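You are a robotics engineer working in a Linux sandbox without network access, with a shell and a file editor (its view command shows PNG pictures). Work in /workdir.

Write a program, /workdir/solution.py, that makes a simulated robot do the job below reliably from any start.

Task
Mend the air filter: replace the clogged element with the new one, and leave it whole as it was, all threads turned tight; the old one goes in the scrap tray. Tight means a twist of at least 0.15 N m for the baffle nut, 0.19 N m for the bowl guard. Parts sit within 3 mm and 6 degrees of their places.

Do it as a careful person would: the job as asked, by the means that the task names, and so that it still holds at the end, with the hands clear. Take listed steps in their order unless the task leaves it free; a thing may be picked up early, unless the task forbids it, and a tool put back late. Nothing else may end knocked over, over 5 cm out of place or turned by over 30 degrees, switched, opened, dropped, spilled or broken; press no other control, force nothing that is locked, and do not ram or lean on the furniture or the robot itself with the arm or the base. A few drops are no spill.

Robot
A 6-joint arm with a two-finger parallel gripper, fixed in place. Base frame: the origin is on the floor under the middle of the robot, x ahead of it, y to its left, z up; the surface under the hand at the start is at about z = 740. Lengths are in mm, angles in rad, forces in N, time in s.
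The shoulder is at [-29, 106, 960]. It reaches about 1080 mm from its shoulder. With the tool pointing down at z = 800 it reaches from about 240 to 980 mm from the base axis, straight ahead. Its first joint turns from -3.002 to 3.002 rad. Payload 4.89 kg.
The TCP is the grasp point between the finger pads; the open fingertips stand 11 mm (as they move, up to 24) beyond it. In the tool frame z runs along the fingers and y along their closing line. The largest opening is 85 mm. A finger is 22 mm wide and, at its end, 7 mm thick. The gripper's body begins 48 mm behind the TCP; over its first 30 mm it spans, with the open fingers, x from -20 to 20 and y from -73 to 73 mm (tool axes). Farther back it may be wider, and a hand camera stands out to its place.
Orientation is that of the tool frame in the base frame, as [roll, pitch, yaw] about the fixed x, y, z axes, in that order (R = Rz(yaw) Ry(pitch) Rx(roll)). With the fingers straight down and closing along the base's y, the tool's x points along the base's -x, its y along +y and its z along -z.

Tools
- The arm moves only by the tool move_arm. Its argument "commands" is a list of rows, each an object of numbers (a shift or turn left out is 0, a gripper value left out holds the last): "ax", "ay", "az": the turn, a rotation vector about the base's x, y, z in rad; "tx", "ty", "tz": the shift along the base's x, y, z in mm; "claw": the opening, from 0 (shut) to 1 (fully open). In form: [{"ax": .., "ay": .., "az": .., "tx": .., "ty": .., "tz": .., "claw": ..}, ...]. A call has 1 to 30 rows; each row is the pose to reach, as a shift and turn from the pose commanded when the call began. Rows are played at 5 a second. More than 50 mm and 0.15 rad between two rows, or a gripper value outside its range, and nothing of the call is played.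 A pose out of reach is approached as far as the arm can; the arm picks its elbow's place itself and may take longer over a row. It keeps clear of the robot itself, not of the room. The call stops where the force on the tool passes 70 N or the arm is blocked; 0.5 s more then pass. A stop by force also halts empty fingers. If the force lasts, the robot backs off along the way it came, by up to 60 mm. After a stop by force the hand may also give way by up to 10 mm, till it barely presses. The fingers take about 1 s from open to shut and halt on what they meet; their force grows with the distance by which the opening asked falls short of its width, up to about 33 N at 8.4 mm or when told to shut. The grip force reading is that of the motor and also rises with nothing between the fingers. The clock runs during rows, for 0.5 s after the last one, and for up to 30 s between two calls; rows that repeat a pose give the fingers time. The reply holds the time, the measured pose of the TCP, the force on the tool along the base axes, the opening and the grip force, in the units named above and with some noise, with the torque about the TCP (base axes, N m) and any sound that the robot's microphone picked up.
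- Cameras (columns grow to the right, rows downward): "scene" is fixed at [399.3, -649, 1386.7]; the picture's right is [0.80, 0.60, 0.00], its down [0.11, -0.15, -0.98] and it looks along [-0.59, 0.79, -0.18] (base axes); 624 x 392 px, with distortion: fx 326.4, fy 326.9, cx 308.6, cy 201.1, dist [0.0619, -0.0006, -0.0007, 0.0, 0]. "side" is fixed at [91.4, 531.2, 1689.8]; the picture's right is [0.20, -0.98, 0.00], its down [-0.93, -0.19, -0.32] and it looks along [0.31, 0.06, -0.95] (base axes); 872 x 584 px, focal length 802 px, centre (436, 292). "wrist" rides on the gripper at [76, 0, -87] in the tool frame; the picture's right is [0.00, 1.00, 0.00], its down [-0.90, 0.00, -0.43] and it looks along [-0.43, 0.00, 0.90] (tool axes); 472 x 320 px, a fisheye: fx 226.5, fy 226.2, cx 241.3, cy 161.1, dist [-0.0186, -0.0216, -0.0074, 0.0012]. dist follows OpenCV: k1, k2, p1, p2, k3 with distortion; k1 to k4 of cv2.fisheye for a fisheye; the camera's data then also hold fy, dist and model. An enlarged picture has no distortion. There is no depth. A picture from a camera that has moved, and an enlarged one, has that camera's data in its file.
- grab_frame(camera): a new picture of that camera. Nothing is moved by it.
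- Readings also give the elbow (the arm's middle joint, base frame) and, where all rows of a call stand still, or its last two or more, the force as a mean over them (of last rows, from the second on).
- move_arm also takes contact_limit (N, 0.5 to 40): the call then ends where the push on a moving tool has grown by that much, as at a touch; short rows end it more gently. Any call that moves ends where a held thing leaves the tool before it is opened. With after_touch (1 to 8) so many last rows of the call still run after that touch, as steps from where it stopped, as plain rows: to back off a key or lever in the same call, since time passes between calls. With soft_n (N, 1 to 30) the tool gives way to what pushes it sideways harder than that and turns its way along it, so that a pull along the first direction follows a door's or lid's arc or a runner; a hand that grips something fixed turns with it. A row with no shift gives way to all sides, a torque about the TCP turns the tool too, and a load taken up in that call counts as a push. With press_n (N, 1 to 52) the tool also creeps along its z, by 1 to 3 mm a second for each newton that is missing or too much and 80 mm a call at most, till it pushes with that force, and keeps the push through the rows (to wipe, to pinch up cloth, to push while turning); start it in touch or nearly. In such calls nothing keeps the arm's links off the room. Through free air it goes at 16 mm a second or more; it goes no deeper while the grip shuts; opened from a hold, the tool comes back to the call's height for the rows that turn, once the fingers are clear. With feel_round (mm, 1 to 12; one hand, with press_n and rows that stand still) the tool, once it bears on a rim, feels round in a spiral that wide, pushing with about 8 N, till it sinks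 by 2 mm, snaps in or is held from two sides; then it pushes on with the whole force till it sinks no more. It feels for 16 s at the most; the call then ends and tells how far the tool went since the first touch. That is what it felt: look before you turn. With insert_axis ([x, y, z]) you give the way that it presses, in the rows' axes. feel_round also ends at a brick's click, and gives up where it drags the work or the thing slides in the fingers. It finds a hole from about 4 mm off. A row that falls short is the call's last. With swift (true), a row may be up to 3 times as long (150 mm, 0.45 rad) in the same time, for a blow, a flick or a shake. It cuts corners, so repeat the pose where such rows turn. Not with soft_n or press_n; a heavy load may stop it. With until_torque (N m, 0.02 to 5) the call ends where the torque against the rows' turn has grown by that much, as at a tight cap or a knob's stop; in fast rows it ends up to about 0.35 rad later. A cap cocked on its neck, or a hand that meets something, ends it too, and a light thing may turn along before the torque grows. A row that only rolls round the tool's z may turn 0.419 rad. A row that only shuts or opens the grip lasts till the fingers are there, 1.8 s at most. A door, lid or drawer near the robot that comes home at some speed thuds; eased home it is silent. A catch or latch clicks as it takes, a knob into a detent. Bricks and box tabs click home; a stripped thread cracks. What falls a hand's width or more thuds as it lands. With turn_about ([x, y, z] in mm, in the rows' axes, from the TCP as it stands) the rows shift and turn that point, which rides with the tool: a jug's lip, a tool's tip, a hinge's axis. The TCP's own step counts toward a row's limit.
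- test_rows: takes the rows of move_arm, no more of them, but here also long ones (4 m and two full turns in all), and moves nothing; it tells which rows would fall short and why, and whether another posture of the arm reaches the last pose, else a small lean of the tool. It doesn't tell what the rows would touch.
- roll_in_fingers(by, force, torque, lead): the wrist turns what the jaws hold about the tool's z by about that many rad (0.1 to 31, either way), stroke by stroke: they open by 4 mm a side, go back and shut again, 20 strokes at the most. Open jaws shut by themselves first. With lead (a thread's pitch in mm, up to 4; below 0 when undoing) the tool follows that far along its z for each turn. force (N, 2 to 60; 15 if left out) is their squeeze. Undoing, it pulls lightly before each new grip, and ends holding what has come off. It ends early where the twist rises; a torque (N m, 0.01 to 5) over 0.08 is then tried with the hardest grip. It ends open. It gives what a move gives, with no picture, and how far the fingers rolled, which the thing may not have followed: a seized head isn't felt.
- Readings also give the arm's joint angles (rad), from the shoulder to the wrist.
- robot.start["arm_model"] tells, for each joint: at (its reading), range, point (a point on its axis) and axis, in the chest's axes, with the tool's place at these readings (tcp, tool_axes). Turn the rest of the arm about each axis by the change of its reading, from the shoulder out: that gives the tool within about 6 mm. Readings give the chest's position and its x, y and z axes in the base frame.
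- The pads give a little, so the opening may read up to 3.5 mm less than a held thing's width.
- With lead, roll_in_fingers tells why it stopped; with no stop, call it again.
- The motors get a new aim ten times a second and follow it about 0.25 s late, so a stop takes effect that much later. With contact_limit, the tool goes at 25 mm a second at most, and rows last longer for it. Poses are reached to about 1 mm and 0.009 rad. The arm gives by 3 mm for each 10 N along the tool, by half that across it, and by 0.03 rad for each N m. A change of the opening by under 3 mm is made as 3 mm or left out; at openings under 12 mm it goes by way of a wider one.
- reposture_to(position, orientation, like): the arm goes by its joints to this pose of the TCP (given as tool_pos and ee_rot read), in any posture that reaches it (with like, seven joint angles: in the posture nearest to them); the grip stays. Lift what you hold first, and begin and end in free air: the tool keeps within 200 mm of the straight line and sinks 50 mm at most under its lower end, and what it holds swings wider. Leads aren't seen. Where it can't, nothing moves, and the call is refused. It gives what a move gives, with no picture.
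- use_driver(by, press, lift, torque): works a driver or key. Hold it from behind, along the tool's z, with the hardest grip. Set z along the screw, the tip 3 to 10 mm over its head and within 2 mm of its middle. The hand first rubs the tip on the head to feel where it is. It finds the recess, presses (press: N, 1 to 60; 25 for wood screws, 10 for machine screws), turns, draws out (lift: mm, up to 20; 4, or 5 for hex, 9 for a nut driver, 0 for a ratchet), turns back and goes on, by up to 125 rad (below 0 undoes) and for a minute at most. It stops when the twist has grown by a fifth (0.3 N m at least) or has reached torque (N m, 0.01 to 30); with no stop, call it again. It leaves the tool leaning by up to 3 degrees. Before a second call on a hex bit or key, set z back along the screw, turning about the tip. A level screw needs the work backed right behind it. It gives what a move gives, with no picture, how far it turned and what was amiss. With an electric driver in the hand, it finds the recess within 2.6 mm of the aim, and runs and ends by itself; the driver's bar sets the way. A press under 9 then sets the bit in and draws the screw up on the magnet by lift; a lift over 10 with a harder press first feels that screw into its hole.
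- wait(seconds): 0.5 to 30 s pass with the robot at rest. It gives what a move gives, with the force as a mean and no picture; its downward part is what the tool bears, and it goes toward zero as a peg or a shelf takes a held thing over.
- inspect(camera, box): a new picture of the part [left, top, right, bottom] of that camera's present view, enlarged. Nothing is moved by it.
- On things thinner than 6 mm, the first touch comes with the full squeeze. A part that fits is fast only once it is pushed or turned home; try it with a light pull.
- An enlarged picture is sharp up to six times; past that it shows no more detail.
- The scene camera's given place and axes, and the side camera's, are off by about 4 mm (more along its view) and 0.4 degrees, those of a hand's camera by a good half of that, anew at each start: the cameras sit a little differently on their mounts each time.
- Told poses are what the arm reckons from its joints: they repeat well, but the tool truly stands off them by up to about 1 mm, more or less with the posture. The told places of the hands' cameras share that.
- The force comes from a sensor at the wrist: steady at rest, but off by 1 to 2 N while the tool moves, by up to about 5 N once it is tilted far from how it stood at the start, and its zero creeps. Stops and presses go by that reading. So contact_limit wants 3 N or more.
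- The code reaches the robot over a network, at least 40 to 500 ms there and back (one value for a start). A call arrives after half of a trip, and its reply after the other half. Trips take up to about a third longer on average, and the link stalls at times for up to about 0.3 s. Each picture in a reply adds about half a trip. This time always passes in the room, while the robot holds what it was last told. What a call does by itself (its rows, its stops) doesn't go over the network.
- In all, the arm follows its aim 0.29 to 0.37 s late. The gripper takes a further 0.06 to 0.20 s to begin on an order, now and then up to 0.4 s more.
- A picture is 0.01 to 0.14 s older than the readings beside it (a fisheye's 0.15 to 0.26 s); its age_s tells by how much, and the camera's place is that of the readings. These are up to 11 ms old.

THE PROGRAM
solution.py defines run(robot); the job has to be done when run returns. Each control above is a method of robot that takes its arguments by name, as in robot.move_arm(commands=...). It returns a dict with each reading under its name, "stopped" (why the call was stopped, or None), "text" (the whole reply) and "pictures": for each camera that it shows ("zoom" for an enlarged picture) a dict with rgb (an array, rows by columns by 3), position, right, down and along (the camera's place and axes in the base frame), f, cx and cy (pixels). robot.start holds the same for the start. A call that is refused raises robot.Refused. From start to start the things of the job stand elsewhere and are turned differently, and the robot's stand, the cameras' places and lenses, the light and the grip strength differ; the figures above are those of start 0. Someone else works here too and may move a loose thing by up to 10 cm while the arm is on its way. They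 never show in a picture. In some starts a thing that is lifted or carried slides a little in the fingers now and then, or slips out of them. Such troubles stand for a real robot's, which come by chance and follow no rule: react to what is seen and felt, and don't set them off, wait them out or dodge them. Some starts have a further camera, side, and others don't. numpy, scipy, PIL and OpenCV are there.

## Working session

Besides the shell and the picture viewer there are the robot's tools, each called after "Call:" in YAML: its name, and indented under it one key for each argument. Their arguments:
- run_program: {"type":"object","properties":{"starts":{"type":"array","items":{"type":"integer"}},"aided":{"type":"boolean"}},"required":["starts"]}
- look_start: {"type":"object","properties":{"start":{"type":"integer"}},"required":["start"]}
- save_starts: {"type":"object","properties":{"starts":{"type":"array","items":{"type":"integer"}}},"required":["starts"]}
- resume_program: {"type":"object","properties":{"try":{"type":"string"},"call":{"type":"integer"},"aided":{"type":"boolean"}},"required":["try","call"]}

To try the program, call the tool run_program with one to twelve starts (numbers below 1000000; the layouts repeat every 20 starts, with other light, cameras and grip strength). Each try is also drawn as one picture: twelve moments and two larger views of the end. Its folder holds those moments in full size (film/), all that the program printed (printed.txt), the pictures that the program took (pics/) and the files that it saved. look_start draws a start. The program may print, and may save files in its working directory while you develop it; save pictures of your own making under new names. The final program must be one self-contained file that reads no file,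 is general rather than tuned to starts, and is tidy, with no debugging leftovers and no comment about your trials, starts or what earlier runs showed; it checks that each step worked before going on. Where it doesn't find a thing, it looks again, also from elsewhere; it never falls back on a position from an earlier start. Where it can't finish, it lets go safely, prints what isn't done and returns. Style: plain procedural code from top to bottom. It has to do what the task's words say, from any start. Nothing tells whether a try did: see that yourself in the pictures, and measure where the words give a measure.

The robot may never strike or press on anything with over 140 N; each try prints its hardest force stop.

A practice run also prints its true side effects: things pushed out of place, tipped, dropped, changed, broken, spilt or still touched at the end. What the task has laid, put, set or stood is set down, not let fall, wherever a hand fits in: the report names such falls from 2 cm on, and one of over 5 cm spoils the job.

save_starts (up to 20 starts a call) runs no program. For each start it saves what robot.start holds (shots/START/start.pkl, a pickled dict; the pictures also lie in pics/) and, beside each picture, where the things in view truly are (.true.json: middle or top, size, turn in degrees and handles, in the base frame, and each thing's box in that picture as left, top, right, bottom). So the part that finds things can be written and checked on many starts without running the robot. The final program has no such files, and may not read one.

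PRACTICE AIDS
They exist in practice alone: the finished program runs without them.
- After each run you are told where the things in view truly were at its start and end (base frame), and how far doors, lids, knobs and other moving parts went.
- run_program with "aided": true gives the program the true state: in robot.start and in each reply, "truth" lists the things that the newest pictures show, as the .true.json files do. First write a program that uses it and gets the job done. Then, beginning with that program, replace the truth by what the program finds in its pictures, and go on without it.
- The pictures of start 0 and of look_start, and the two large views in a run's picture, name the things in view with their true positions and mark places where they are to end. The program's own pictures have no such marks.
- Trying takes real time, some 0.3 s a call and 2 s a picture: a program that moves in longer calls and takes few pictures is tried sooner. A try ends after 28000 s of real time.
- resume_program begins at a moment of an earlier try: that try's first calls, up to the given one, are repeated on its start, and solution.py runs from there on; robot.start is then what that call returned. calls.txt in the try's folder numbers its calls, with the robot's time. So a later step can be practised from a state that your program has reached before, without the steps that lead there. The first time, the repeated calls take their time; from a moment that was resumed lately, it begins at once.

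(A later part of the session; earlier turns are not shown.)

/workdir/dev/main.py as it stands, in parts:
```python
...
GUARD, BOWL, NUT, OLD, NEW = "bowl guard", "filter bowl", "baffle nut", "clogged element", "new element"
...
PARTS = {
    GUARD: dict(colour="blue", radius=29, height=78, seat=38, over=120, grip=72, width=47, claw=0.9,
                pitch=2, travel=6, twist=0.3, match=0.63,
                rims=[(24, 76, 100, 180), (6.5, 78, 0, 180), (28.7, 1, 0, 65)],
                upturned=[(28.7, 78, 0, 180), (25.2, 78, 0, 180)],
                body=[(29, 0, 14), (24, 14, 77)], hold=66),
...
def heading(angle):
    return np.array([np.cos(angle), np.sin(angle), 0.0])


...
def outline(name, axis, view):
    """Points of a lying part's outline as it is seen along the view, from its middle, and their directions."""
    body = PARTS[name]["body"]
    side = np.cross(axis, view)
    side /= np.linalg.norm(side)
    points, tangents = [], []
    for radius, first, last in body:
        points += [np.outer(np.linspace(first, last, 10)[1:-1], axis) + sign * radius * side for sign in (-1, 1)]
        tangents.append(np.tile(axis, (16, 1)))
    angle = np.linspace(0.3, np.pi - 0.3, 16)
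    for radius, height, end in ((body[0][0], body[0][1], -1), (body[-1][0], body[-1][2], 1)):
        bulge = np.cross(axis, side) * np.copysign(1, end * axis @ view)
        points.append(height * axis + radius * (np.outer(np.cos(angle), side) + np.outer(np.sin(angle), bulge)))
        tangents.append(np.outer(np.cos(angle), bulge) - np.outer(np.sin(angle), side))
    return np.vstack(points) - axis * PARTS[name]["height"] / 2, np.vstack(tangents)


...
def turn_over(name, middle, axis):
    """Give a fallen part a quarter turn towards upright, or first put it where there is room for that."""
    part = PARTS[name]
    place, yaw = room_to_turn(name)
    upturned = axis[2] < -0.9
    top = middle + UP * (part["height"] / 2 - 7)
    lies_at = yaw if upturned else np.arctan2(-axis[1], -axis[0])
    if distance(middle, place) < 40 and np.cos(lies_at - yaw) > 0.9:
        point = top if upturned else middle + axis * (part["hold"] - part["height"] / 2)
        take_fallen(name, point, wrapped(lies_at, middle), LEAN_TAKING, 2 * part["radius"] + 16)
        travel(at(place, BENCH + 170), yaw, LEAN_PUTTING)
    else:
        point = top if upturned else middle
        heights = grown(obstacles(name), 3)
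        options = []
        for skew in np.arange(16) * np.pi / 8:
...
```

```bash
cd /workdir; grep -E "TRUTH|PRINT|FALLEN|STOP" runs/021_start120/log.txt | cut -c1-220 | head -120; cat dev/wrap.py; cat dev/j3.py; cat dev/mk.py
```

```text
 586.2    FALLEN004 search<stand_up<job filter bowl [264. 621. 740.] [0.63, 0.38, 0.41, 0.36]  (array([257.8, 627.7, 760.6]), array([ 0.96, -0.27, -0.04])) truth ([257.0, 628.0, 761.0], 92)
 592.8    FALLEN007 search<stand_up<job filter bowl [258. 628. 761.] [0.37, 0.34, 0.34, 0.37]  None truth ([257.0, 628.0, 761.0], 92)
 601.2    FALLEN010 search<stand_up<job filter bowl [261. 630. 740.] [0.31, 0.27, 0.34, 0.43]  None truth ([257.0, 628.0, 761.0], 92)
 611.6    FALLEN013 search<stand_up<job filter bowl [261. 630. 740.] [0.53, 0.28, 0.37, 0.44]  (array([257.7, 628.2, 760.6]), array([ 0.96, -0.27, -0.04])) truth ([257.0, 628.0, 761.0], 92)
 620.9    FALLEN016 search<stand_up<job filter bowl [258. 628. 761.] [0.37, 0.33, 0.33, 0.37]  None truth ([257.0, 628.0, 761.0], 92)
 627.2    FALLEN020 search<stand_up<job filter bowl [261. 603. 740.] [0.61, 0.35, 0.4, 0.44]  (array([257.4, 626.9, 760.6]), array([ 0.96, -0.27, -0.04])) truth ([257.0, 628.0, 761.0], 92)
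 627.2    FALLEN021 search<stand_up<job filter bowl [366. 936. 740.] [0.42, 0.34, 0.37, 0.38]  None truth ([257.0, 628.0, 761.0], 92)
 636.3    FALLEN024 search<stand_up<job filter bowl [257. 627. 761.] [0.37, 0.33, 0.33, 0.37]  None truth ([257.0, 628.0, 761.0], 92)
 642.3    FALLEN027 search<stand_up<job filter bowl [246. 627. 740.] [0.41, 0.24, 0.25, 0.26]  None truth ([257.0, 628.0, 761.0], 92)
 649.4    FALLEN030 search<stand_up<job filter bowl [258. 621. 740.] [0.6, 0.31, 0.31, 0.37]  (array([257.2, 627.7, 760.6]), array([ 0.96, -0.27, -0.04])) truth ([257.0, 628.0, 761.0], 92)
 656.4    FALLEN033 search<stand_up<job filter bowl [257. 628. 761.] [0.47, 0.32, 0.32, 0.37]  (array([257.2, 627.9, 760.6]), array([ 0.96, -0.28, -0.04])) truth ([257.0, 628.0, 761.0], 92)
 698.1 #56 move move<lower_and_let_go<turn_over {'contact_limit': 4, 'n': 24, 'miss': [0.0, -0.0, 18.8]} [179.8, 509.9, 770.8] [3.14, 0.003, -3.102] F [-0.8, -0.9, 1.1] Tz 0.0 gap 38.9  STOP stopped in row 15: the force 
 706.3    FALLEN035 search<stand_up<job filter bowl [189. 510. 740.] [0.37, 0.19, 0.54, 0.39]  (array([180. , 507.4, 760.6]), array([-1.  , -0.04, -0.04])) truth ([180.0, 508.0, 761.0], 92)
 712.4    FALLEN038 search<stand_up<job filter bowl [180. 507. 761.] [0.28, 0.3, 0.55, 0.25]  (array([180.3, 507.4, 760.6]), array([-1.  , -0.03, -0.04])) truth ([180.0, 508.0, 761.0], 92)
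 750.2 #75 move move<lower_and_let_go<turn_over {'contact_limit': 4, 'n': 30, 'miss': [0.2, 0.1, 3.7]} [180.0, 510.1, 798.8] [-3.14, -0.901, -3.102] F [0.4, -2.8, 1.9] Tz -0.42 gap 38.4  STOP stopped in row 28: the force
 751.9      TRUTH moved filter bowl [180.0, 510.0, 778.0] tilt 0
 758.8 PRINT filter bowl stands [182. 511. 740.] {'name': 'filter bowl', 'centre': [180.0, 510.0, 778.0], 'size': [44.0, 44.0, 76.0], 'yaw': 106.0, 'tilt': 0, 'foot_top_z': [740.0, 816.0]}
 761.7    FALLEN044 search<stand_up<job new element [336. 708. 740.] [0.48, 0.39, 0.48, 0.39]  None truth ([536.0, 706.0, 752.0], 90)
 761.7    FALLEN046 search<stand_up<job new element [336. 633. 740.] [0.52, 0.53, 0.52, 0.53]  None truth ([536.0, 706.0, 752.0], 90)
 769.8    FALLEN051 search<stand_up<job new element [381. 711. 740.] [0.56, 0.46, 0.56, 0.46]  (array([372.3, 715.6, 752.5]), array([ 1.  , -0.02,  0.  ])) truth ([536.0, 706.0, 752.0], 90)
 769.8    FALLEN052 search<stand_up<job new element [528. 705. 740.] [0.85, 0.85, 0.85, 0.85]  (array([534.9, 705.9, 752.5]), array([ 0.58, -0.82,  0.  ])) truth ([536.0, 706.0, 752.0], 90)
 769.8    FALLEN053 search<stand_up<job new element [381. 642. 740.] [0.64, 0.57, 0.64, 0.57]  (array([372. , 640.8, 752.5]), array([-1.,  0.,  0.])) truth ([536.0, 706.0, 752.0], 90)
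 782.9    FALLEN058 search<stand_up<job new element [535. 706. 752.] [0.76, 0.76, 0.76, 0.76]  (array([535.5, 706.2, 752.5]), array([ 0.59, -0.81,  0.  ])) truth ([536.0, 706.0, 752.0], 90)
 819.7 #111 move move<lower_and_let_go<turn_over {'contact_limit': 4, 'n': 24, 'miss': [-0.4, 0.1, 13.9]} [299.6, 780.1, 765.9] [-3.14, 0.002, -2.623] F [-0.6, -0.5, 0.9] Tz 0.0 gap 39.6  STOP stopped in row 18: the forc
 827.2    FALLEN063 search<stand_up<job new element [300. 771. 740.] [0.86, 0.78, 0.86, 0.78]  (array([300. , 778.8, 752.5]), array([-0.96,  0.29,  0.  ])) truth ([299.0, 780.0, 752.0], 90)
 827.2    FALLEN064 search<stand_up<job new element [336. 708. 740.] [0.48, 0.39, 0.48, 0.39]  None truth ([299.0, 780.0, 752.0], 90)
 827.2    FALLEN065 search<stand_up<job new element [336. 633. 740.] [0.52, 0.53, 0.52, 0.53]  None truth ([299.0, 780.0, 752.0], 90)
 839.8    FALLEN070 search<stand_up<job new element [300. 779. 752.] [0.79, 0.67, 0.79, 0.67]  (array([300.6, 780. , 752.5]), array([-0.95,  0.3 ,  0.  ])) truth ([299.0, 780.0, 752.0], 90)
 882.9 #138 move move<lower_and_let_go<turn_over {'contact_limit': 4, 'n': 24, 'miss': [0.1, -0.3, 14.1]} [300.1, 779.6, 766.1] [3.14, 0.0, -0.272] F [-0.6, 0.0, 1.3] Tz -0.01 gap 22.8  STOP stopped in row 18: the force 
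 892.3    FALLEN075 search<stand_up<job new element [300. 771. 740.] [0.86, 0.68, 0.86, 0.68]  (array([301.2, 777.7, 752.5]), array([-0.96,  0.27,  0.  ])) truth ([301.0, 779.0, 752.0], 90)
 892.3    FALLEN076 search<stand_up<job new element [336. 708. 740.] [0.49, 0.4, 0.49, 0.4]  None truth ([301.0, 779.0, 752.0], 90)
 892.3    FALLEN077 search<stand_up<job new element [336. 633. 740.] [0.52, 0.54, 0.52, 0.54]  None truth ([301.0, 779.0, 752.0], 90)
 904.7    FALLEN082 search<stand_up<job new element [301. 778. 752.] [0.77, 0.61, 0.77, 0.61]  (array([301.7, 779.4, 752.5]), array([-0.96,  0.28,  0.  ])) truth ([301.0, 779.0, 752.0], 90)
 948.0 #165 move move<lower_and_let_go<turn_over {'contact_limit': 4, 'n': 24, 'miss': [0.0, 0.3, 14.2]} [300.1, 780.3, 766.2] [3.138, -0.004, -0.271] F [-0.7, -0.1, 1.0] Tz -0.01 gap 23.2  STOP stopped in row 18: the fo
 957.4    FALLEN087 search<stand_up<job new element [300. 771. 740.] [0.86, 0.7, 0.86, 0.7]  (array([300.6, 778.2, 752.5]), array([-0.96,  0.27,  0.  ])) truth ([300.0, 780.0, 752.0], 90)
 957.4    FALLEN088 search<stand_up<job new element [336. 708. 740.] [0.48, 0.39, 0.48, 0.39]  None truth ([300.0, 780.0, 752.0], 90)
 957.4    FALLEN089 search<stand_up<job new element [336. 633. 740.] [0.52, 0.54, 0.52, 0.54]  None truth ([300.0, 780.0, 752.0], 90)
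 969.8    FALLEN094 search<stand_up<job new element [301. 778. 752.] [0.75, 0.61, 0.75, 0.61]  (array([301.2, 779.4, 752.5]), array([-0.96,  0.29,  0.  ])) truth ([300.0, 780.0, 752.0], 90)
1013.3 #192 move move<lower_and_let_go<turn_over {'contact_limit': 4, 'n': 24, 'miss': [0.3, 0.2, 14.1]} [300.4, 780.1, 766.1] [-3.138, 0.005, -0.267] F [-1.0, 0.0, 1.1] Tz -0.02 gap 23.2  STOP stopped in row 17: the for
1022.7    FALLEN099 search<stand_up<job new element [300. 771. 740.] [0.85, 0.67, 0.85, 0.67]  (array([301.4, 777.9, 752.5]), array([ 0.96, -0.27,  0.  ])) truth ([301.0, 780.0, 752.0], 90)
1022.7    FALLEN100 search<stand_up<job new element [336. 708. 740.] [0.48, 0.39, 0.48, 0.39]  None truth ([301.0, 780.0, 752.0], 90)
1022.7    FALLEN101 search<stand_up<job new element [336. 633. 740.] [0.53, 0.54, 0.53, 0.54]  None truth ([301.0, 780.0, 752.0], 90)
1034.9    FALLEN106 search<stand_up<job new element [301. 778. 752.] [0.76, 0.6, 0.76, 0.6]  (array([301.7, 779.4, 752.5]), array([-0.96,  0.28,  0.  ])) truth ([301.0, 780.0, 752.0], 90)
1078.0 #219 move move<lower_and_let_go<turn_over {'contact_limit': 4, 'n': 23, 'miss': [-0.0, -0.5, 13.7]} [299.9, 779.6, 765.7] [3.14, -0.001, -0.27] F [-0.3, 0.1, 0.9] Tz 0.0 gap 23.2  STOP stopped in row 16: the force
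1087.4    FALLEN111 search<stand_up<job new element [300. 771. 740.] [0.84, 0.67, 0.84, 0.67]  (array([300.3, 777.4, 752.5]), array([ 0.96, -0.27,  0.  ])) truth ([300.0, 779.0, 752.0], 90)
1087.4    FALLEN112 search<stand_up<job new element [336. 708. 740.] [0.48, 0.39, 0.48, 0.39]  None truth ([300.0, 779.0, 752.0], 90)
1087.4    FALLEN113 search<stand_up<job new element [336. 633. 740.] [0.53, 0.53, 0.53, 0.53]  None truth ([300.0, 779.0, 752.0], 90)
1098.2    FALLEN118 search<stand_up<job new element [300. 777. 752.] [0.76, 0.61, 0.76, 0.61]  (array([300.9, 778.8, 752.5]), array([ 0.96, -0.27,  0.  ])) truth ([300.0, 779.0, 752.0], 90)
1135.2 #245 move move<lower_and_let_go<turn_over {'contact_limit': 4, 'n': 24, 'miss': [0.2, 0.0, 24.3]} [300.2, 780.1, 776.3] [3.141, -0.904, -0.267] F [-3.4, -0.4, 1.8] Tz 0.2 gap 23.2  STOP stopped in row 13: the forc
1144.9 PRINT new element stands [312. 776. 740.] {'name': 'new element', 'centre': [312.0, 777.0, 757.0], 'size': [25.0, 25.0, 34.0], 'yaw': 52.0, 'tilt': 0, 'foot_top_z': [740.0, 774.0]}
1147.8    FALLEN125 search<stand_up<job baffle nut [222. 789. 740.] [0.51, 0.62, 0.62, 0.51] [0.82 0.76] (array([220.7, 788.3, 748. ]), array([-0., -0., -1.])) truth ([220.0, 790.0, 748.0], 180)
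1147.8    FALLEN126 search<stand_up<job baffle nut [489. 744. 740.] [0.28, 0.28, 0.38, 0.29] [0.16 0.17] None truth ([220.0, 790.0, 748.0], 180)
1147.8    FALLEN127 search<stand_up<job baffle nut [324. 828. 740.] [0.37, 0.28, 0.31, 0.32] [0.13 0.16] None truth ([220.0, 790.0, 748.0], 180)
1157.6    FALLEN132 search<stand_up<job baffle nut [221. 788. 748.] [0.43, 0.42, 0.4, 0.43] [0.78 0.75] (array([220.5, 789.6, 748. ]), array([-0., -0., -1.])) truth ([220.0, 790.0, 748.0], 180)
1190.8 #273 move move<lower_and_let_go<turn_over {'contact_limit': 4, 'n': 24, 'miss': [0.1, 0.3, 14.1]} [180.2, 795.2, 766.1] [3.141, 0.003, 2.663] F [-0.3, -0.5, 1.0] Tz 0.0 gap 27.6  STOP stopped in row 18: the force 
1200.0    FALLEN137 search<stand_up<job baffle nut [180. 792. 740.] [0.54, 0.61, 0.62, 0.54] [0.81 0.75] (array([180.5, 794.1, 748. ]), array([-0., -0., -1.])) truth ([180.0, 795.0, 748.0], 180)
1200.0    FALLEN138 search<stand_up<job baffle nut [324. 825. 740.] [0.36, 0.28, 0.34, 0.31] [0.04 0.25] None truth ([180.0, 795.0, 748.0], 180)
1200.0    FALLEN139 search<stand_up<job baffle nut [333. 855. 740.] [0.28, 0.31, 0.26, 0.37] [0.16 0.12] None truth ([180.0, 795.0, 748.0], 180)
1209.9    FALLEN144 search<stand_up<job baffle nut [181. 794. 748.] [0.43, 0.42, 0.41, 0.43] [0.78 0.74] (array([180.4, 795.7, 748. ]), array([-0., -0., -1.])) truth ([180.0, 795.0, 748.0], 180)
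1249.7 #300 move move<lower_and_let_go<turn_over {'contact_limit': 4, 'n': 23, 'miss': [0.5, 0.1, 15.3]} [180.5, 795.1, 767.3] [3.141, -0.901, 2.66] F [1.8, -1.2, 2.1] Tz -0.12 gap 27.6  STOP stopped in row 16: the force
1259.3    FALLEN149 search<stand_up<job baffle nut [165. 804. 740.] [0.59, 0.76, 0.76, 0.59] [0.37 0.42] (array([164.6, 801.9, 753.8]), array([-0.87,  0.44, -0.22])) truth ([163.0, 804.0, 752.0], 102)
1259.3    FALLEN150 search<stand_up<job baffle nut [327. 834. 740.] [0.3, 0.29, 0.25, 0.37] [0.14 0.13] None truth ([163.0, 804.0, 752.0], 102)
1259.3    FALLEN151 search<stand_up<job baffle nut [288. 855. 740.] [0.45, 0.3, 0.35, 0.31] [0.25 0.3 ] None truth ([163.0, 804.0, 752.0], 102)
1269.2    FALLEN156 search<stand_up<job baffle nut [165. 802. 754.] [0.38, 0.3, 0.64, 0.31] [0.24 0.38] (array([163.5, 803.4, 753.8]), array([-0.87,  0.43, -0.22])) truth ([163.0, 804.0, 752.0], 102)
1313.2 #327 move move<lower_and_let_go<turn_over {'contact_limit': 4, 'n': 24, 'miss': [0.7, -0.2, 13.8]} [180.7, 794.9, 765.8] [3.14, -0.899, 2.667] F [2.6, -1.3, 2.1] Tz -0.05 gap 27.6  STOP stopped in row 17: the forc
1314.7      TRUTH moved baffle nut [171.0, 800.0, 748.0] tilt 0
1322.8 PRINT baffle nut stands [173. 798. 740.] {'name': 'baffle nut', 'centre': [171.0, 800.0, 748.0], 'size': [30.0, 30.0, 16.0], 'yaw': -93.0, 'tilt': 0, 'foot_top_z': [740.0, 756.0]}
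1325.7    FALLEN162 search<stand_up<job bowl guard [165. 675. 740.] [0.51, 0.44, 0.44, 0.51] [0.8  0.81] (array([168.2, 672.1, 779. ]), array([-0., -0., -1.])) truth ([167.0, 673.0, 779.0], 180)
1325.7    FALLEN163 search<stand_up<job bowl guard [585. 528. 740.] [0.45, 0.48, 0.48, 0.49] [0.45 0.52] None truth ([167.0, 673.0, 779.0], 180)
1334.6    FALLEN166 search<stand_up<job bowl guard [168. 672. 779.] [0.39, 0.41, 0.41, 0.38] [0.8  0.77] (array([167.1, 672.7, 779. ]), array([-0., -0., -1.])) truth ([167.0, 673.0, 779.0], 180)
1369.1 #351 move move<lower_and_let_go<turn_over {'contact_limit': 4, 'n': 23, 'miss': [0.8, 0.2, 23.1]} [180.7, 645.1, 775.1] [-3.138, -0.907, 2.626] F [2.0, -1.5, 2.0] Tz -0.1 gap 57.6  STOP stopped in row 12: the forc
1378.7    FALLEN169 search<stand_up<job bowl guard [162. 654. 740.] [0.55, 0.76, 0.76, 0.55] [0.36 0.48] (array([147.8, 664.5, 767. ]), array([-0.87,  0.48, -0.08])) truth ([147.0, 665.0, 767.0], 95)
1384.5    FALLEN172 search<stand_up<job bowl guard [148. 664. 767.] [0.35, 0.53, 0.53, 0.32] [0.23 0.35] None truth ([147.0, 665.0, 767.0], 95)
1391.1    FALLEN175 search<stand_up<job bowl guard [186. 654. 740.] [0.39, 0.53, 0.53, 0.39] [0.45 0.41] None truth ([147.0, 665.0, 767.0], 95)
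1404.9    FALLEN180 search<stand_up<job bowl guard [165. 639. 740.] [0.54, 0.68, 0.68, 0.5] [0.36 0.38] (array([147.7, 663.9, 767. ]), array([-0.87,  0.48, -0.08])) truth ([147.0, 665.0, 767.0], 95)
1404.9    FALLEN181 search<stand_up<job bowl guard [117. 675. 740.] [0.55, 0.69, 0.69, 0.55] [0.2  0.35] (array([148. , 663.4, 767. ]), array([-0.88,  0.48, -0.08])) truth ([147.0, 665.0, 767.0], 95)
1412.7    FALLEN184 search<stand_up<job bowl guard [148. 664. 767.] [0.35, 0.53, 0.53, 0.31] [0.23 0.37] None truth ([147.0, 665.0, 767.0], 95)
1416.9    FALLEN187 search<stand_up<job bowl guard [148. 663. 767.] [0.35, 0.53, 0.53, 0.31] [0.24 0.34] None truth ([147.0, 665.0, 767.0], 95)
1421.9    FALLEN190 search<stand_up<job bowl guard [144. 663. 740.] [0.57, 0.76, 0.76, 0.53] [0.27 0.34] (array([147.2, 665.1, 767. ]), array([-0.87,  0.48, -0.08])) truth ([147.0, 665.0, 767.0], 95)
1427.1    FALLEN193 search<stand_up<job bowl guard [147. 665. 767.] [0.36, 0.53, 0.53, 0.32] [0.24 0.33] None truth ([147.0, 665.0, 767.0], 95)
1433.3    FALLEN197 search<stand_up<job bowl guard [174. 651. 740.] [0.52, 0.74, 0.74, 0.52] [0.36 0.64] (array([148. , 664.4, 767. ]), array([-0.87,  0.49, -0.08])) truth ([147.0, 665.0, 767.0], 95)
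1433.3    FALLEN198 search<stand_up<job bowl guard [228. 624. 740.] [0.43, 0.29, 0.29, 0.43] [0.44 0.58] None truth ([147.0, 665.0, 767.0], 95)
1441.5    FALLEN201 search<stand_up<job bowl guard [148. 664. 767.] [0.35, 0.53, 0.53, 0.31] [0.24 0.35] None truth ([147.0, 665.0, 767.0], 95)
1441.5 PRINT bowl guard the bowl guard was not found


# ======== development wrapper ========
import pickle as _pk, sys as _sys, traceback as _tb
_D={'n':0,'T':{},'t':0}
_NAMES=('swirl ring','new element','filter bowl','bowl guard','clogged element','baffle nut','scrap tray')
def _log(*a):
    with open('log.txt','a') as f: print('%6.1f'%_D['t'],*a,file=f)
def _where():
    f=_sys._getframe(2); o=[]
    while f and len(o)<3:
        if not f.f_code.co_name.startswith('_') and f.f_code.co_name not in('call','<listcomp>'): o.append(f.f_code.co_name)
        f=f.f_back
    return '<'.join(o)
class _Proxy:
    def __init__(s,r): s._r=r; s.start=r.start; s.Refused=r.Refused
    def __getattr__(s,k):
        def call(**kw):
            r=getattr(s._r,k)(**kw); _D['t']=r.get('t',_D['t']); _D['c']=_D.get('c',0)+1
            for t in r.get('truth',[]):
                if t['name'] in _NAMES:
                    o=_D['T'].get(t['name'])
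                    if o and t['name']!=state.get('held') and np.linalg.norm(np.subtract(o['centre'],t['centre']))>3: _log('     TRUTH moved',t['name'],t['centre'],'tilt',t['tilt'])
                    _D['T'][t['name']]=t
            if k=='test_rows': _log('#%d'%_D['c'],'test',r.get('would fall short'),r['text'][:60])
            elif k in('move_arm','roll_in_fingers','wait'):
                a={x:y for x,y in kw.items() if x!='commands'}
                if k=='move_arm':
                    l=kw['commands'][-1]; a['n']=len(kw['commands'])
                    if 'tx' in l: a['miss']=np.round(np.array(r['tool_pos'])-state['aim']-[l['tx'],l['ty'],l['tz']],1).tolist()
                    else: a.update(l)
                ex={x:r[x] for x in r if x.startswith(('heard','fingers rolled','out of reach','went','felt'))}
                _log('#%d'%_D['c'],k[:4],_where(),a,r['tool_pos'],r['ee_rot'],'F',r['wrist_force'],'Tz',r['wrist_torque'][2],'gap',r['finger_gap'],ex or '','STOP '+r['stopped'][:70] if r['stopped'] else '')
            return r
        return call
_fit_rims=fit_rims
def fit_rims(picture,name,foot,span,depth):
    f,m=_fit_rims(picture,name,foot,span,depth); _D['m']=(f,m); return f,m
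_recognise=recognise
def recognise(picture,name,guess,span,depth):
    r=_recognise(picture,name,guess,span,depth); f,m=_D['m']; _D['n']+=1
    t=_D['T'].get(name); err=np.round(f+[0,0,PARTS[name]['height']/2]-t['centre'],1) if t else ''
    _log('   SEE%03d'%_D['n'],_where(),name,'OK' if r is not None else 'NO',np.round(f,1),'d',np.round(f-guess,1),'m',m.round(2),'err',err)
    _pk.dump(dict(pic=picture,name=name,guess=guess,span=span,depth=depth,ok=r is not None,foot=f,match=m,truth=t,where=_where(),fix=state['mount error'],mat=state['mat rgb'],held=state['held']),open('s%03d.pkl'%_D['n'],'wb'))
    return r
_fit_lying=fit_lying
def fit_lying(picture,name,guess,angle,span):
    r=_fit_lying(picture,name,guess,angle,span); _D['fl']=_D.get('fl',[])[-3:]+[round(float(r[0]),2)]; _D['fp']=picture; return r
_measure_fallen=measure_fallen
def measure_fallen(name,guess):
    _D['fp']=None; r=_measure_fallen(name,guess); _D['n']+=1; t=_D['T'].get(name)
    if _D['fp'] is None: return r
    _log('   FALLEN%03d'%_D['n'],_where(),name,guess.round(),_D['fl'],_D['m'][1].round(2) if 'upturned' in PARTS[name] else '',r and (r[0].round(1),r[1].round(2)),'truth',t and (t['centre'],t['tilt']))
    _pk.dump(dict(pic=_D['fp'],name=name,guess=guess,pose=r,truth=t,fix=state['mount error'],mat=state['mat rgb']),open('f%03d.pkl'%_D['n'],'wb'))
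    return r
_wide_picture=wide_picture
def wide_picture():
    p=_wide_picture(); _D['n']+=1
    _log('   WIDE%03d'%_D['n'],'#%d'%_D['c'],_where())
    _pk.dump(dict(pic=p,truth=dict(_D['T']),where=_where(),state={k:v for k,v in state.items() if k not in('robot','reply','wide','fixtures')}),open('w%03d.pkl'%_D['n'],'wb'))
    return p
_map_bench=map_bench
def map_bench(p):
    _map_bench(p); _pk.dump({k:v for k,v in state.items() if k not in('robot','reply','wide')},open('map.pkl','wb'))
    _log('   MAP filter',state['filter'].round(1),'fix',state['mount error'].round(3),'tray',state['tray'].mean(0).round(),'new',state['places'][NEW].round())
_print=print
def print(*a,**k):
    _print(*a,**k)
    if not k: _log('PRINT',*a)
_run=run
def run(robot):
    try: _run(_Proxy(robot))
    except Exception: _log(_tb.format_exc()); raise
def job():
    for name in (NEW,NUT,BOWL,GUARD):
        state['places'][name]=at(np.array(_T0[name]['centre']),BENCH)
    for name in (BOWL,NEW,NUT,GUARD):
        state['places'].pop(name)
        try: stand_up(name); print(name,'stands',state['places'][name].round(),_D['T'][name])
        except Setback as e: print(name,e); free_the_hand()
_T0={GUARD:{'centre':[167,673,0]},BOWL:{'centre':[257,628,0]},NUT:{'centre':[220,790,0]},NEW:{'centre':[536,706,0]}}
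# usage: mk.py RUNDIR WNNN TESTFILE  -> solution.py that resumes with the saved state and runs job()
import sys,pickle,zlib,base64,numpy as np,re
R,W,T=sys.argv[1:4]
st=pickle.load(open(f'runs/{R}/{W}.pkl','rb'))['state']; st['fixtures']=pickle.load(open(f'runs/{R}/map.pkl','rb'))['fixtures']
blob=base64.b64encode(zlib.compress(pickle.dumps(st))).decode()
src=open('dev/main.py').read()+open('dev/wrap.py').read()+f'''
import zlib as _z, base64 as _b
def _resume(robot):
    state.update(_pk.loads(_z.decompress(_b.b64decode("{blob}"))))
    state['robot']=robot; state['reply']=robot.wait(seconds=.5); aim_as_measured(); wide_picture()
    job()
_run=_resume
'''+open(T).read()
open('solution.py','w').write(src)
L=open(f'runs/{R}/log.txt').read().split('\n')
i=[k for k,l in enumerate(L) if 'WIDE'+W[1:] in l][0]
for l in L[i-2:i+2]: print(l[:110])
```

```bash
cd /workdir; cat dev/t9.py; ls runs/021_start120/ | grep '^f' | tr '\n' ' '; python3 dev/t9.py runs/021_start120/f004.pkl runs/021_start120/f007.pkl runs/021_start120/f033.pkl runs/021_start120/f038.pkl runs/021_start120/f169.pkl runs/021_start120/f172.pkl runs/021_start120/f058.pkl runs/021_start120/f156.pkl
```

```text
import sys,pickle,numpy as np,cv2,glob,time
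sys.path.insert(0,'dev'); import main as M
ims=[]
for f in sys.argv[1:]:
    d=pickle.load(open(f,'rb')); M.state.update({'mount error':d['fix'],'mat rgb':d['mat'],'held':None}); name=d['name']; P=M.PARTS[name]; pic=d['pic']
    t0=time.time(); span=6+.3*P['height']; g=d['guess']
    fits=[M.fit_lying(pic,name,g,q*np.pi/2,span) for q in range(4)]
    up=M.fit_rims(pic,P['upturned'],M.at(g,740),span,0) if 'upturned' in P else None
    m,mid,ax=max(fits,key=lambda f:f[0])
    print(f[-14:],name,[round(float(x[0]),2) for x in fits],up and up[1].round(2),mid.round(1),ax.round(2),d['truth'] and (d['truth']['centre'],d['truth']['tilt']),'%.1fs'%(time.time()-t0))
    im=pic['rgb'][...,::-1].copy()
    for p in M.project(pic,mid+M.outline(name,ax,mid-M.camera(pic)[0])[0]): cv2.circle(im,tuple(int(x) for x in p),2,(0,0,255),-1)
    im=cv2.resize(im,(400,400),interpolation=cv2.INTER_AREA); cv2.putText(im,f[-8:-4]+' %.2f'%m,(4,16),0,.5,(0,255,255),1); ims.append(im)
while len(ims)%4: ims.append(ims[0]*0)
cv2.imwrite('view/m.png',np.vstack([np.hstack(ims[k:k+4]) for k in range(0,len(ims),4)]))
f004.pkl f007.pkl f010.pkl f013.pkl f016.pkl f020.pkl f021.pkl f024.pkl f027.pkl f030.pkl f033.pkl f035.pkl f038.pkl f044.pkl f046.pkl f051.pkl f052.pkl f053.pkl f058.pkl f063.pkl f064.pkl f065.pkl f070.pkl f075.pkl f076.pkl f077.pkl f082.pkl f087.pkl f088.pkl f089.pkl f094.pkl f099.pkl f100.pkl f101.pkl f106.pkl f111.pkl f112.pkl f113.pkl f118.pkl f125.pkl f126.pkl f127.pkl f132.pkl f137.pkl f138.pkl f139.pkl f144.pkl f149.pkl f150.pkl f151.pkl f156.pkl f162.pkl f163.pkl f166.pkl f169.pkl f172.pkl f175.pkl f180.pkl f181.pkl f184.pkl f187.pkl f190.pkl f193.pkl f197.pkl f198.pkl f201.pkl film film.png rt120/f004.pkl filter bowl [0.63, 0.38, 0.41, 0.36] None [257.8 627.7 760.6] [ 0.96 -0.27 -0.04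] ([257.0, 628.0, 761.0], 92) 0.8s
rt120/f007.pkl filter bowl [0.37, 0.34, 0.34, 0.37] None [292.3 655.5 760.6] [-0.07 -1.   -0.04] ([257.0, 628.0, 761.0], 92) 0.7s
rt120/f033.pkl filter bowl [0.47, 0.32, 0.32, 0.37] None [257.2 627.9 760.6] [ 0.96 -0.28 -0.04] ([257.0, 628.0, 761.0], 92) 0.7s
rt120/f038.pkl filter bowl [0.28, 0.3, 0.55, 0.25] None [180.3 507.4 760.6] [-1.   -0.03 -0.04] ([180.0, 508.0, 761.0], 92) 0.7s
rt120/f169.pkl bowl guard [0.55, 0.76, 0.76, 0.55] [0.36 0.48] [147.8 664.5 767. ] [-0.87  0.48 -0.08] ([147.0, 665.0, 767.0], 95) 0.7s
rt120/f172.pkl bowl guard [0.35, 0.53, 0.53, 0.32] [0.23 0.35] [147.6 664.5 767. ] [-0.88  0.48 -0.08] ([147.0, 665.0, 767.0], 95) 0.7s
rt120/f058.pkl new element [0.76, 0.76, 0.76, 0.76] None [535.5 706.2 752.5] [ 0.59 -0.81  0.  ] ([536.0, 706.0, 752.0], 90) 0.6s
rt120/f156.pkl baffle nut [0.38, 0.3, 0.64, 0.31] [0.24 0.38] [163.5 803.4 753.8] [-0.87  0.43 -0.22] ([163.0, 804.0, 752.0], 102) 0.6s
```

View /workdir/view/m.png

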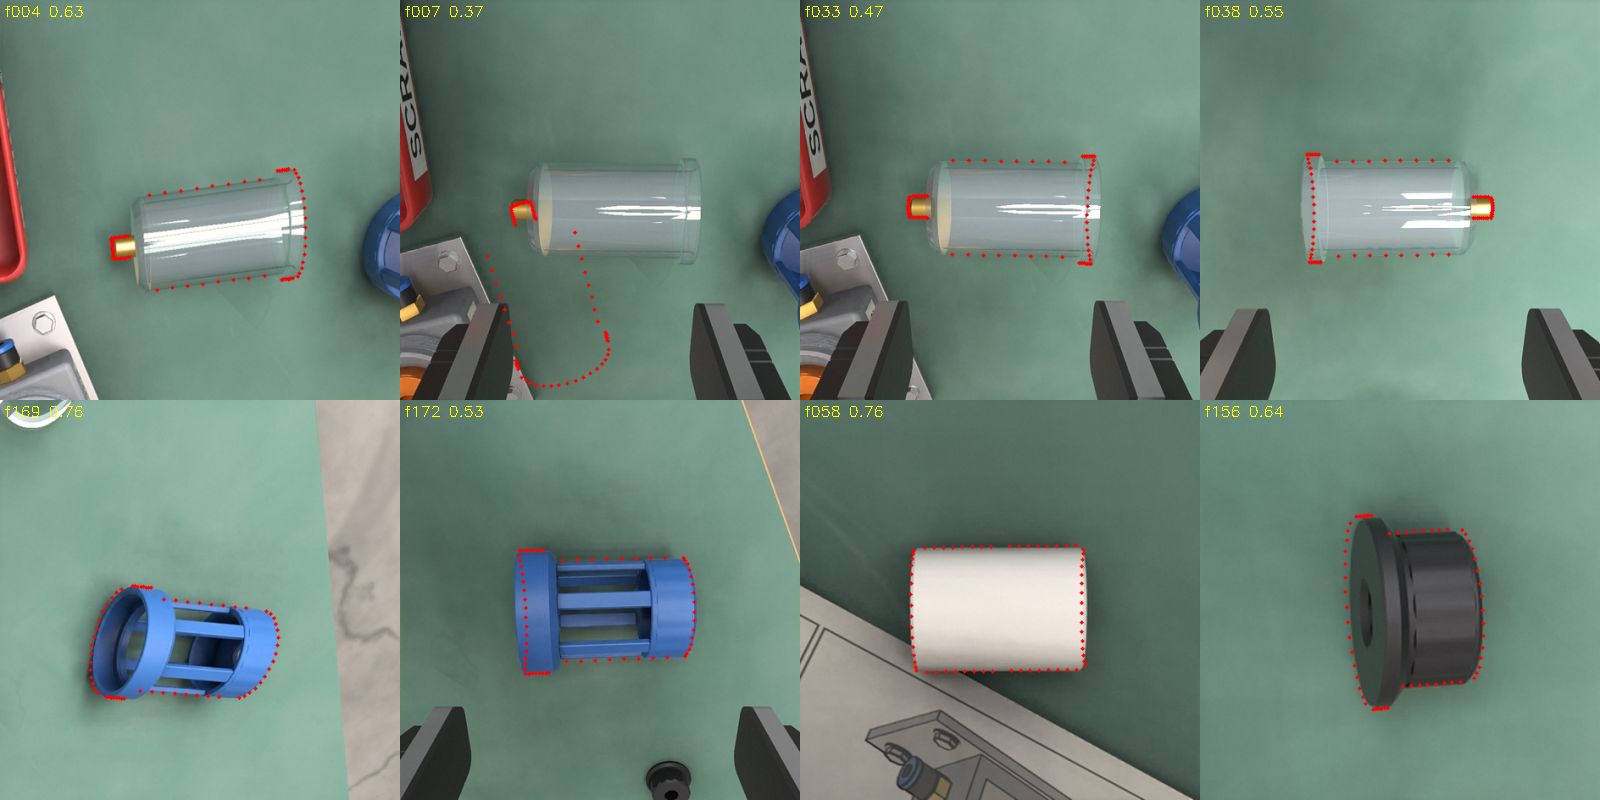

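```bash
cd /workdir; python3 - <<'E'
s=open('dev/main.py').read()
s=s.replace('''    body = PARTS[name]["body"]
    side = np.cross(axis, view)
    side /= np.linalg.norm(side)
    points, tangents = [], []
''','''    body, half = PARTS[name]["body"], PARTS[name]["height"] / 2
    side = np.cross(axis, view)
    side /= np.linalg.norm(side)
    points, tangents = [], []
''')
s=s.replace('''        bulge = np.cross(axis, side) * np.copysign(1, end * axis @ view)
''','''        bulge = np.cross(axis, side) * np.copysign(1, end * axis @ view + half)
''')
s=s.replace('''    return np.vstack(points) - axis * PARTS[name]["height"] / 2, np.vstack(tangents)
''','''    return np.vstack(points) - axis * half, np.vstack(tangents)
''')
s=s.replace('''    lies_at = yaw if upturned else np.arctan2(-axis[1], -axis[0])
''','''    if name in (OLD, NEW) and axis @ heading(yaw) > 0:
        axis = -axis
    lies_at = yaw if upturned else np.arctan2(-axis[1], -axis[0])
''')
open('dev/main.py','w').write(s)
E
python3 dev/t9.py runs/021_start120/f*.pkl | cut -c10-150
```

```text
4.pkl filter bowl [0.63, 0.38, 0.41, 0.36] None [257.8 627.7 760.6] [ 0.96 -0.27 -0.04] ([257.0, 628.0, 761.0], 92) 0.8s
7.pkl filter bowl [0.52, 0.34, 0.35, 0.37] None [257.6 628.2 760.6] [ 0.96 -0.27 -0.04] ([257.0, 628.0, 761.0], 92) 0.7s
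0.pkl filter bowl [0.31, 0.27, 0.34, 0.43] None [259.5 633.1 760.6] [ 0.91 -0.42 -0.04] ([257.0, 628.0, 761.0], 92) 0.8s
3.pkl filter bowl [0.59, 0.4, 0.38, 0.42] None [257.9 628.2 760.6] [ 0.96 -0.27 -0.04] ([257.0, 628.0, 761.0], 92) 0.7s
6.pkl filter bowl [0.51, 0.33, 0.35, 0.37] None [257.4 627.9 760.6] [ 0.96 -0.27 -0.04] ([257.0, 628.0, 761.0], 92) 0.7s
0.pkl filter bowl [0.61, 0.35, 0.4, 0.42] None [257.4 626.9 760.6] [ 0.96 -0.27 -0.04] ([257.0, 628.0, 761.0], 92) 0.7s
1.pkl filter bowl [0.42, 0.34, 0.37, 0.38] None [352.1 952.2 760.6] [ 0.99 -0.14 -0.04] ([257.0, 628.0, 761.0], 92) 0.7s
4.pkl filter bowl [0.51, 0.33, 0.34, 0.37] None [257.4 627.9 760.6] [ 0.96 -0.27 -0.04] ([257.0, 628.0, 761.0], 92) 0.7s
7.pkl filter bowl [0.41, 0.24, 0.25, 0.26] None [257.3 627.8 760.6] [ 0.96 -0.27 -0.04] ([257.0, 628.0, 761.0], 92) 0.7s
0.pkl filter bowl [0.6, 0.31, 0.31, 0.37] None [257.2 627.7 760.6] [ 0.96 -0.27 -0.04] ([257.0, 628.0, 761.0], 92) 0.7s
3.pkl filter bowl [0.52, 0.31, 0.36, 0.37] None [257.5 627.9 760.6] [ 0.96 -0.27 -0.04] ([257.0, 628.0, 761.0], 92) 0.7s
5.pkl filter bowl [0.37, 0.19, 0.54, 0.39] None [180.  507.4 760.6] [-1.   -0.04 -0.04] ([180.0, 508.0, 761.0], 92) 0.8s
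8.pkl filter bowl [0.3, 0.29, 0.59, 0.25] None [180.  507.4 760.6] [-1.   -0.03 -0.04] ([180.0, 508.0, 761.0], 92) 0.7s
4.pkl new element [0.48, 0.39, 0.48, 0.39] None [342.7 713.5 752.5] [1.   0.03 0.  ] ([536.0, 706.0, 752.0], 90) 0.5s
6.pkl new element [0.52, 0.53, 0.52, 0.53] None [337.7 645.2 752.5] [-0. -1.  0.] ([536.0, 706.0, 752.0], 90) 0.5s
1.pkl new element [0.56, 0.46, 0.56, 0.46] None [372.3 715.6 752.5] [ 1.   -0.02  0.  ] ([536.0, 706.0, 752.0], 90) 0.5s
2.pkl new element [0.86, 0.86, 0.86, 0.86] None [535.2 705.6 752.5] [ 0.57 -0.82  0.  ] ([536.0, 706.0, 752.0], 90) 0.5s
3.pkl new element [0.64, 0.57, 0.64, 0.57] None [372.  640.8 752.5] [-1.  0.  0.] ([536.0, 706.0, 752.0], 90) 0.5s
8.pkl new element [0.79, 0.79, 0.79, 0.79] None [535.8 705.9 752.5] [-0.58  0.81  0.  ] ([536.0, 706.0, 752.0], 90) 0.6s
3.pkl new element [0.86, 0.78, 0.86, 0.78] None [300.  778.8 752.5] [-0.96  0.29  0.  ] ([299.0, 780.0, 752.0], 90) 0.5s
4.pkl new element [0.48, 0.39, 0.48, 0.39] None [342.9 713.5 752.5] [-1.   -0.03  0.  ] ([299.0, 780.0, 752.0], 90) 0.6s
5.pkl new element [0.52, 0.53, 0.52, 0.53] None [338.  645.2 752.5] [0. 1. 0.] ([299.0, 780.0, 752.0], 90) 0.5s
0.pkl new element [0.85, 0.68, 0.85, 0.68] None [300.  780.3 752.5] [-0.96  0.29  0.  ] ([299.0, 780.0, 752.0], 90) 0.6s
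5.pkl new element [0.86, 0.68, 0.86, 0.68] None [301.2 777.7 752.5] [-0.96  0.27  0.  ] ([301.0, 779.0, 752.0], 90) 0.6s
6.pkl new element [0.49, 0.4, 0.49, 0.4] None [342.9 713.2 752.5] [1.   0.03 0.  ] ([301.0, 779.0, 752.0], 90) 0.6s
7.pkl new element [0.52, 0.54, 0.52, 0.54] None [338.  645.2 752.5] [-0.02  1.    0.  ] ([301.0, 779.0, 752.0], 90) 0.6s
2.pkl new element [0.85, 0.62, 0.85, 0.62] None [301.2 779.4 752.5] [ 0.96 -0.28  0.  ] ([301.0, 779.0, 752.0], 90) 0.6s
7.pkl new element [0.86, 0.7, 0.86, 0.7] None [300.6 778.2 752.5] [-0.96  0.27  0.  ] ([300.0, 780.0, 752.0], 90) 0.6s
8.pkl new element [0.48, 0.39, 0.48, 0.39] None [342.7 713.2 752.5] [-1.   -0.01  0.  ] ([300.0, 780.0, 752.0], 90) 0.6s
9.pkl new element [0.52, 0.54, 0.52, 0.54] None [337.7 645.2 752.5] [-0. -1.  0.] ([300.0, 780.0, 752.0], 90) 0.6s
4.pkl new element [0.86, 0.63, 0.86, 0.63] None [300.6 779.7 752.5] [ 0.96 -0.27  0.  ] ([300.0, 780.0, 752.0], 90) 0.6s
9.pkl new element [0.85, 0.67, 0.85, 0.67] None [301.4 777.9 752.5] [ 0.96 -0.27  0.  ] ([301.0, 780.0, 752.0], 90) 0.6s
0.pkl new element [0.48, 0.39, 0.48, 0.39] None [342.9 712.9 752.5] [1.   0.01 0.  ] ([301.0, 780.0, 752.0], 90) 0.6s
1.pkl new element [0.53, 0.54, 0.53, 0.54] None [338.  645.2 752.5] [-0.02  1.    0.  ] ([301.0, 780.0, 752.0], 90) 0.6s
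6.pkl new element [0.84, 0.61, 0.84, 0.61] None [301.2 779.7 752.5] [-0.96  0.27  0.  ] ([301.0, 780.0, 752.0], 90) 0.6s
1.pkl new element [0.84, 0.67, 0.84, 0.67] None [300.3 777.4 752.5] [ 0.96 -0.27  0.  ] ([300.0, 779.0, 752.0], 90) 0.6s
2.pkl new element [0.48, 0.39, 0.48, 0.39] None [342.9 713.2 752.5] [-1.   -0.03  0.  ] ([300.0, 779.0, 752.0], 90) 0.6s
3.pkl new element [0.53, 0.53, 0.53, 0.53] None [338.  645.2 752.5] [-0. -1.  0.] ([300.0, 779.0, 752.0], 90) 0.6s
8.pkl new element [0.85, 0.62, 0.85, 0.62] None [300.3 779.1 752.5] [-0.96  0.27  0.  ] ([300.0, 779.0, 752.0], 90) 0.6s
5.pkl baffle nut [0.51, 0.62, 0.62, 0.51] [0.82 0.76] [222.  787.8 753.8] [ 0.32  0.92 -0.22] ([220.0, 790.0, 748.0], 180) 0.6s
6.pkl baffle nut [0.28, 0.28, 0.38, 0.29] [0.16 0.17] [482.8 741.9 753.8] [-0.91  0.34 -0.22] ([220.0, 790.0, 748.0], 180) 0.7s
7.pkl baffle nut [0.37, 0.28, 0.31, 0.32] [0.13 0.16] [319.4 813.7 753.8] [ 0.86 -0.46 -0.22] ([220.0, 790.0, 748.0], 180) 0.7s
2.pkl baffle nut [0.43, 0.42, 0.4, 0.43] [0.78 0.75] [220.7 788.7 753.8] [ 0.88 -0.41 -0.22] ([220.0, 790.0, 748.0], 180) 0.8s
7.pkl baffle nut [0.54, 0.61, 0.62, 0.54] [0.81 0.75] [180.8 793.  753.8] [-0.79  0.57 -0.22] ([180.0, 795.0, 748.0], 180) 0.7s
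8.pkl baffle nut [0.36, 0.28, 0.34, 0.31] [0.04 0.25] [319.  810.9 753.8] [ 0.87 -0.45 -0.22] ([180.0, 795.0, 748.0], 180) 0.7s
9.pkl baffle nut [0.28, 0.31, 0.26, 0.37] [0.16 0.12] [328.  842.8 753.8] [-0.24 -0.94 -0.22] ([180.0, 795.0, 748.0], 180) 0.7s
4.pkl baffle nut [0.43, 0.42, 0.41, 0.43] [0.78 0.74] [180.5 794.7 753.8] [ 0.88 -0.43 -0.22] ([180.0, 795.0, 748.0], 180) 0.8s
9.pkl baffle nut [0.59, 0.76, 0.76, 0.59] [0.37 0.42] [164.6 801.9 753.8] [-0.87  0.44 -0.22] ([163.0, 804.0, 752.0], 102) 0.7s
0.pkl baffle nut [0.3, 0.29, 0.25, 0.37] [0.14 0.13] [328.5 843.8 753.8] [-0.23 -0.95 -0.22] ([163.0, 804.0, 752.0], 102) 0.7s
1.pkl baffle nut [0.45, 0.3, 0.35, 0.31] [0.25 0.3 ] [287.  846.5 753.8] [ 0.97  0.04 -0.22] ([163.0, 804.0, 752.0], 102) 0.6s
6.pkl baffle nut [0.38, 0.3, 0.64, 0.31] [0.24 0.38] [163.5 803.4 753.8] [-0.87  0.43 -0.22] ([163.0, 804.0, 752.0], 102) 0.7s
2.pkl bowl guard [0.51, 0.44, 0.44, 0.51] [0.8  0.81] [168.7 673.9 767. ] [ 0.81 -0.58 -0.08] ([167.0, 673.0, 779.0], 180) 0.8s
3.pkl bowl guard [0.45, 0.43, 0.48, 0.41] [0.45 0.52] [603.4 542.4 767. ] [-0.89  0.45 -0.08] ([167.0, 673.0, 779.0], 180) 0.8s
6.pkl bowl guard [0.39, 0.41, 0.41, 0.38] [0.8  0.77] [169.6 675.  767. ] [-0.99  0.15 -0.08] ([167.0, 673.0, 779.0], 180) 0.8s
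9.pkl bowl guard [0.55, 0.76, 0.76, 0.55] [0.36 0.48] [147.8 664.5 767. ] [-0.87  0.48 -0.08] ([147.0, 665.0, 767.0], 95) 0.8s
2.pkl bowl guard [0.42, 0.7, 0.7, 0.42] [0.23 0.35] [146.8 665.  767. ] [-0.87  0.48 -0.08] ([147.0, 665.0, 767.0], 95) 0.8s
5.pkl bowl guard [0.39, 0.53, 0.53, 0.39] [0.45 0.41] [147.1 665.  767. ] [-0.88  0.48 -0.08] ([147.0, 665.0, 767.0], 95) 0.9s
0.pkl bowl guard [0.54, 0.68, 0.68, 0.5] [0.36 0.38] [147.7 663.9 767. ] [-0.87  0.48 -0.08] ([147.0, 665.0, 767.0], 95) 0.8s
1.pkl bowl guard [0.55, 0.69, 0.69, 0.55] [0.2  0.35] [148.  663.4 767. ] [-0.88  0.48 -0.08] ([147.0, 665.0, 767.0], 95) 0.8s
4.pkl bowl guard [0.42, 0.7, 0.7, 0.42] [0.23 0.37] [146.9 665.3 767. ] [-0.87  0.48 -0.08] ([147.0, 665.0, 767.0], 95) 0.8s
7.pkl bowl guard [0.43, 0.71, 0.71, 0.43] [0.24 0.34] [146.9 665.  767. ] [-0.87  0.48 -0.08] ([147.0, 665.0, 767.0], 95) 0.8s
0.pkl bowl guard [0.54, 0.76, 0.76, 0.54] [0.27 0.34] [147.2 665.1 767. ] [-0.87  0.48 -0.08] ([147.0, 665.0, 767.0], 95) 0.8s
3.pkl bowl guard [0.44, 0.7, 0.7, 0.44] [0.24 0.33] [146.9 665.4 767. ] [-0.87  0.48 -0.08] ([147.0, 665.0, 767.0], 95) 0.8s
7.pkl bowl guard [0.52, 0.74, 0.74, 0.52] [0.36 0.64] [148.  664.4 767. ] [-0.87  0.49 -0.08] ([147.0, 665.0, 767.0], 95) 0.8s
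8.pkl bowl guard [0.43, 0.29, 0.29, 0.43] [0.44 0.58] [213.3 630.3 767. ] [ 0.89 -0.45 -0.08] ([147.0, 665.0, 767.0], 95) 0.8s
1.pkl bowl guard [0.43, 0.7, 0.7, 0.43] [0.24 0.35] [147.  665.2 767. ] [-0.87  0.48 -0.08] ([147.0, 665.0, 767.0], 95) 0.9s
```

```bash
cd /workdir; cat dev/main.py dev/wrap.py > solution.py; python3 -c "import ast;ast.parse(open('solution.py').read())"
```

```text
(no output)
```

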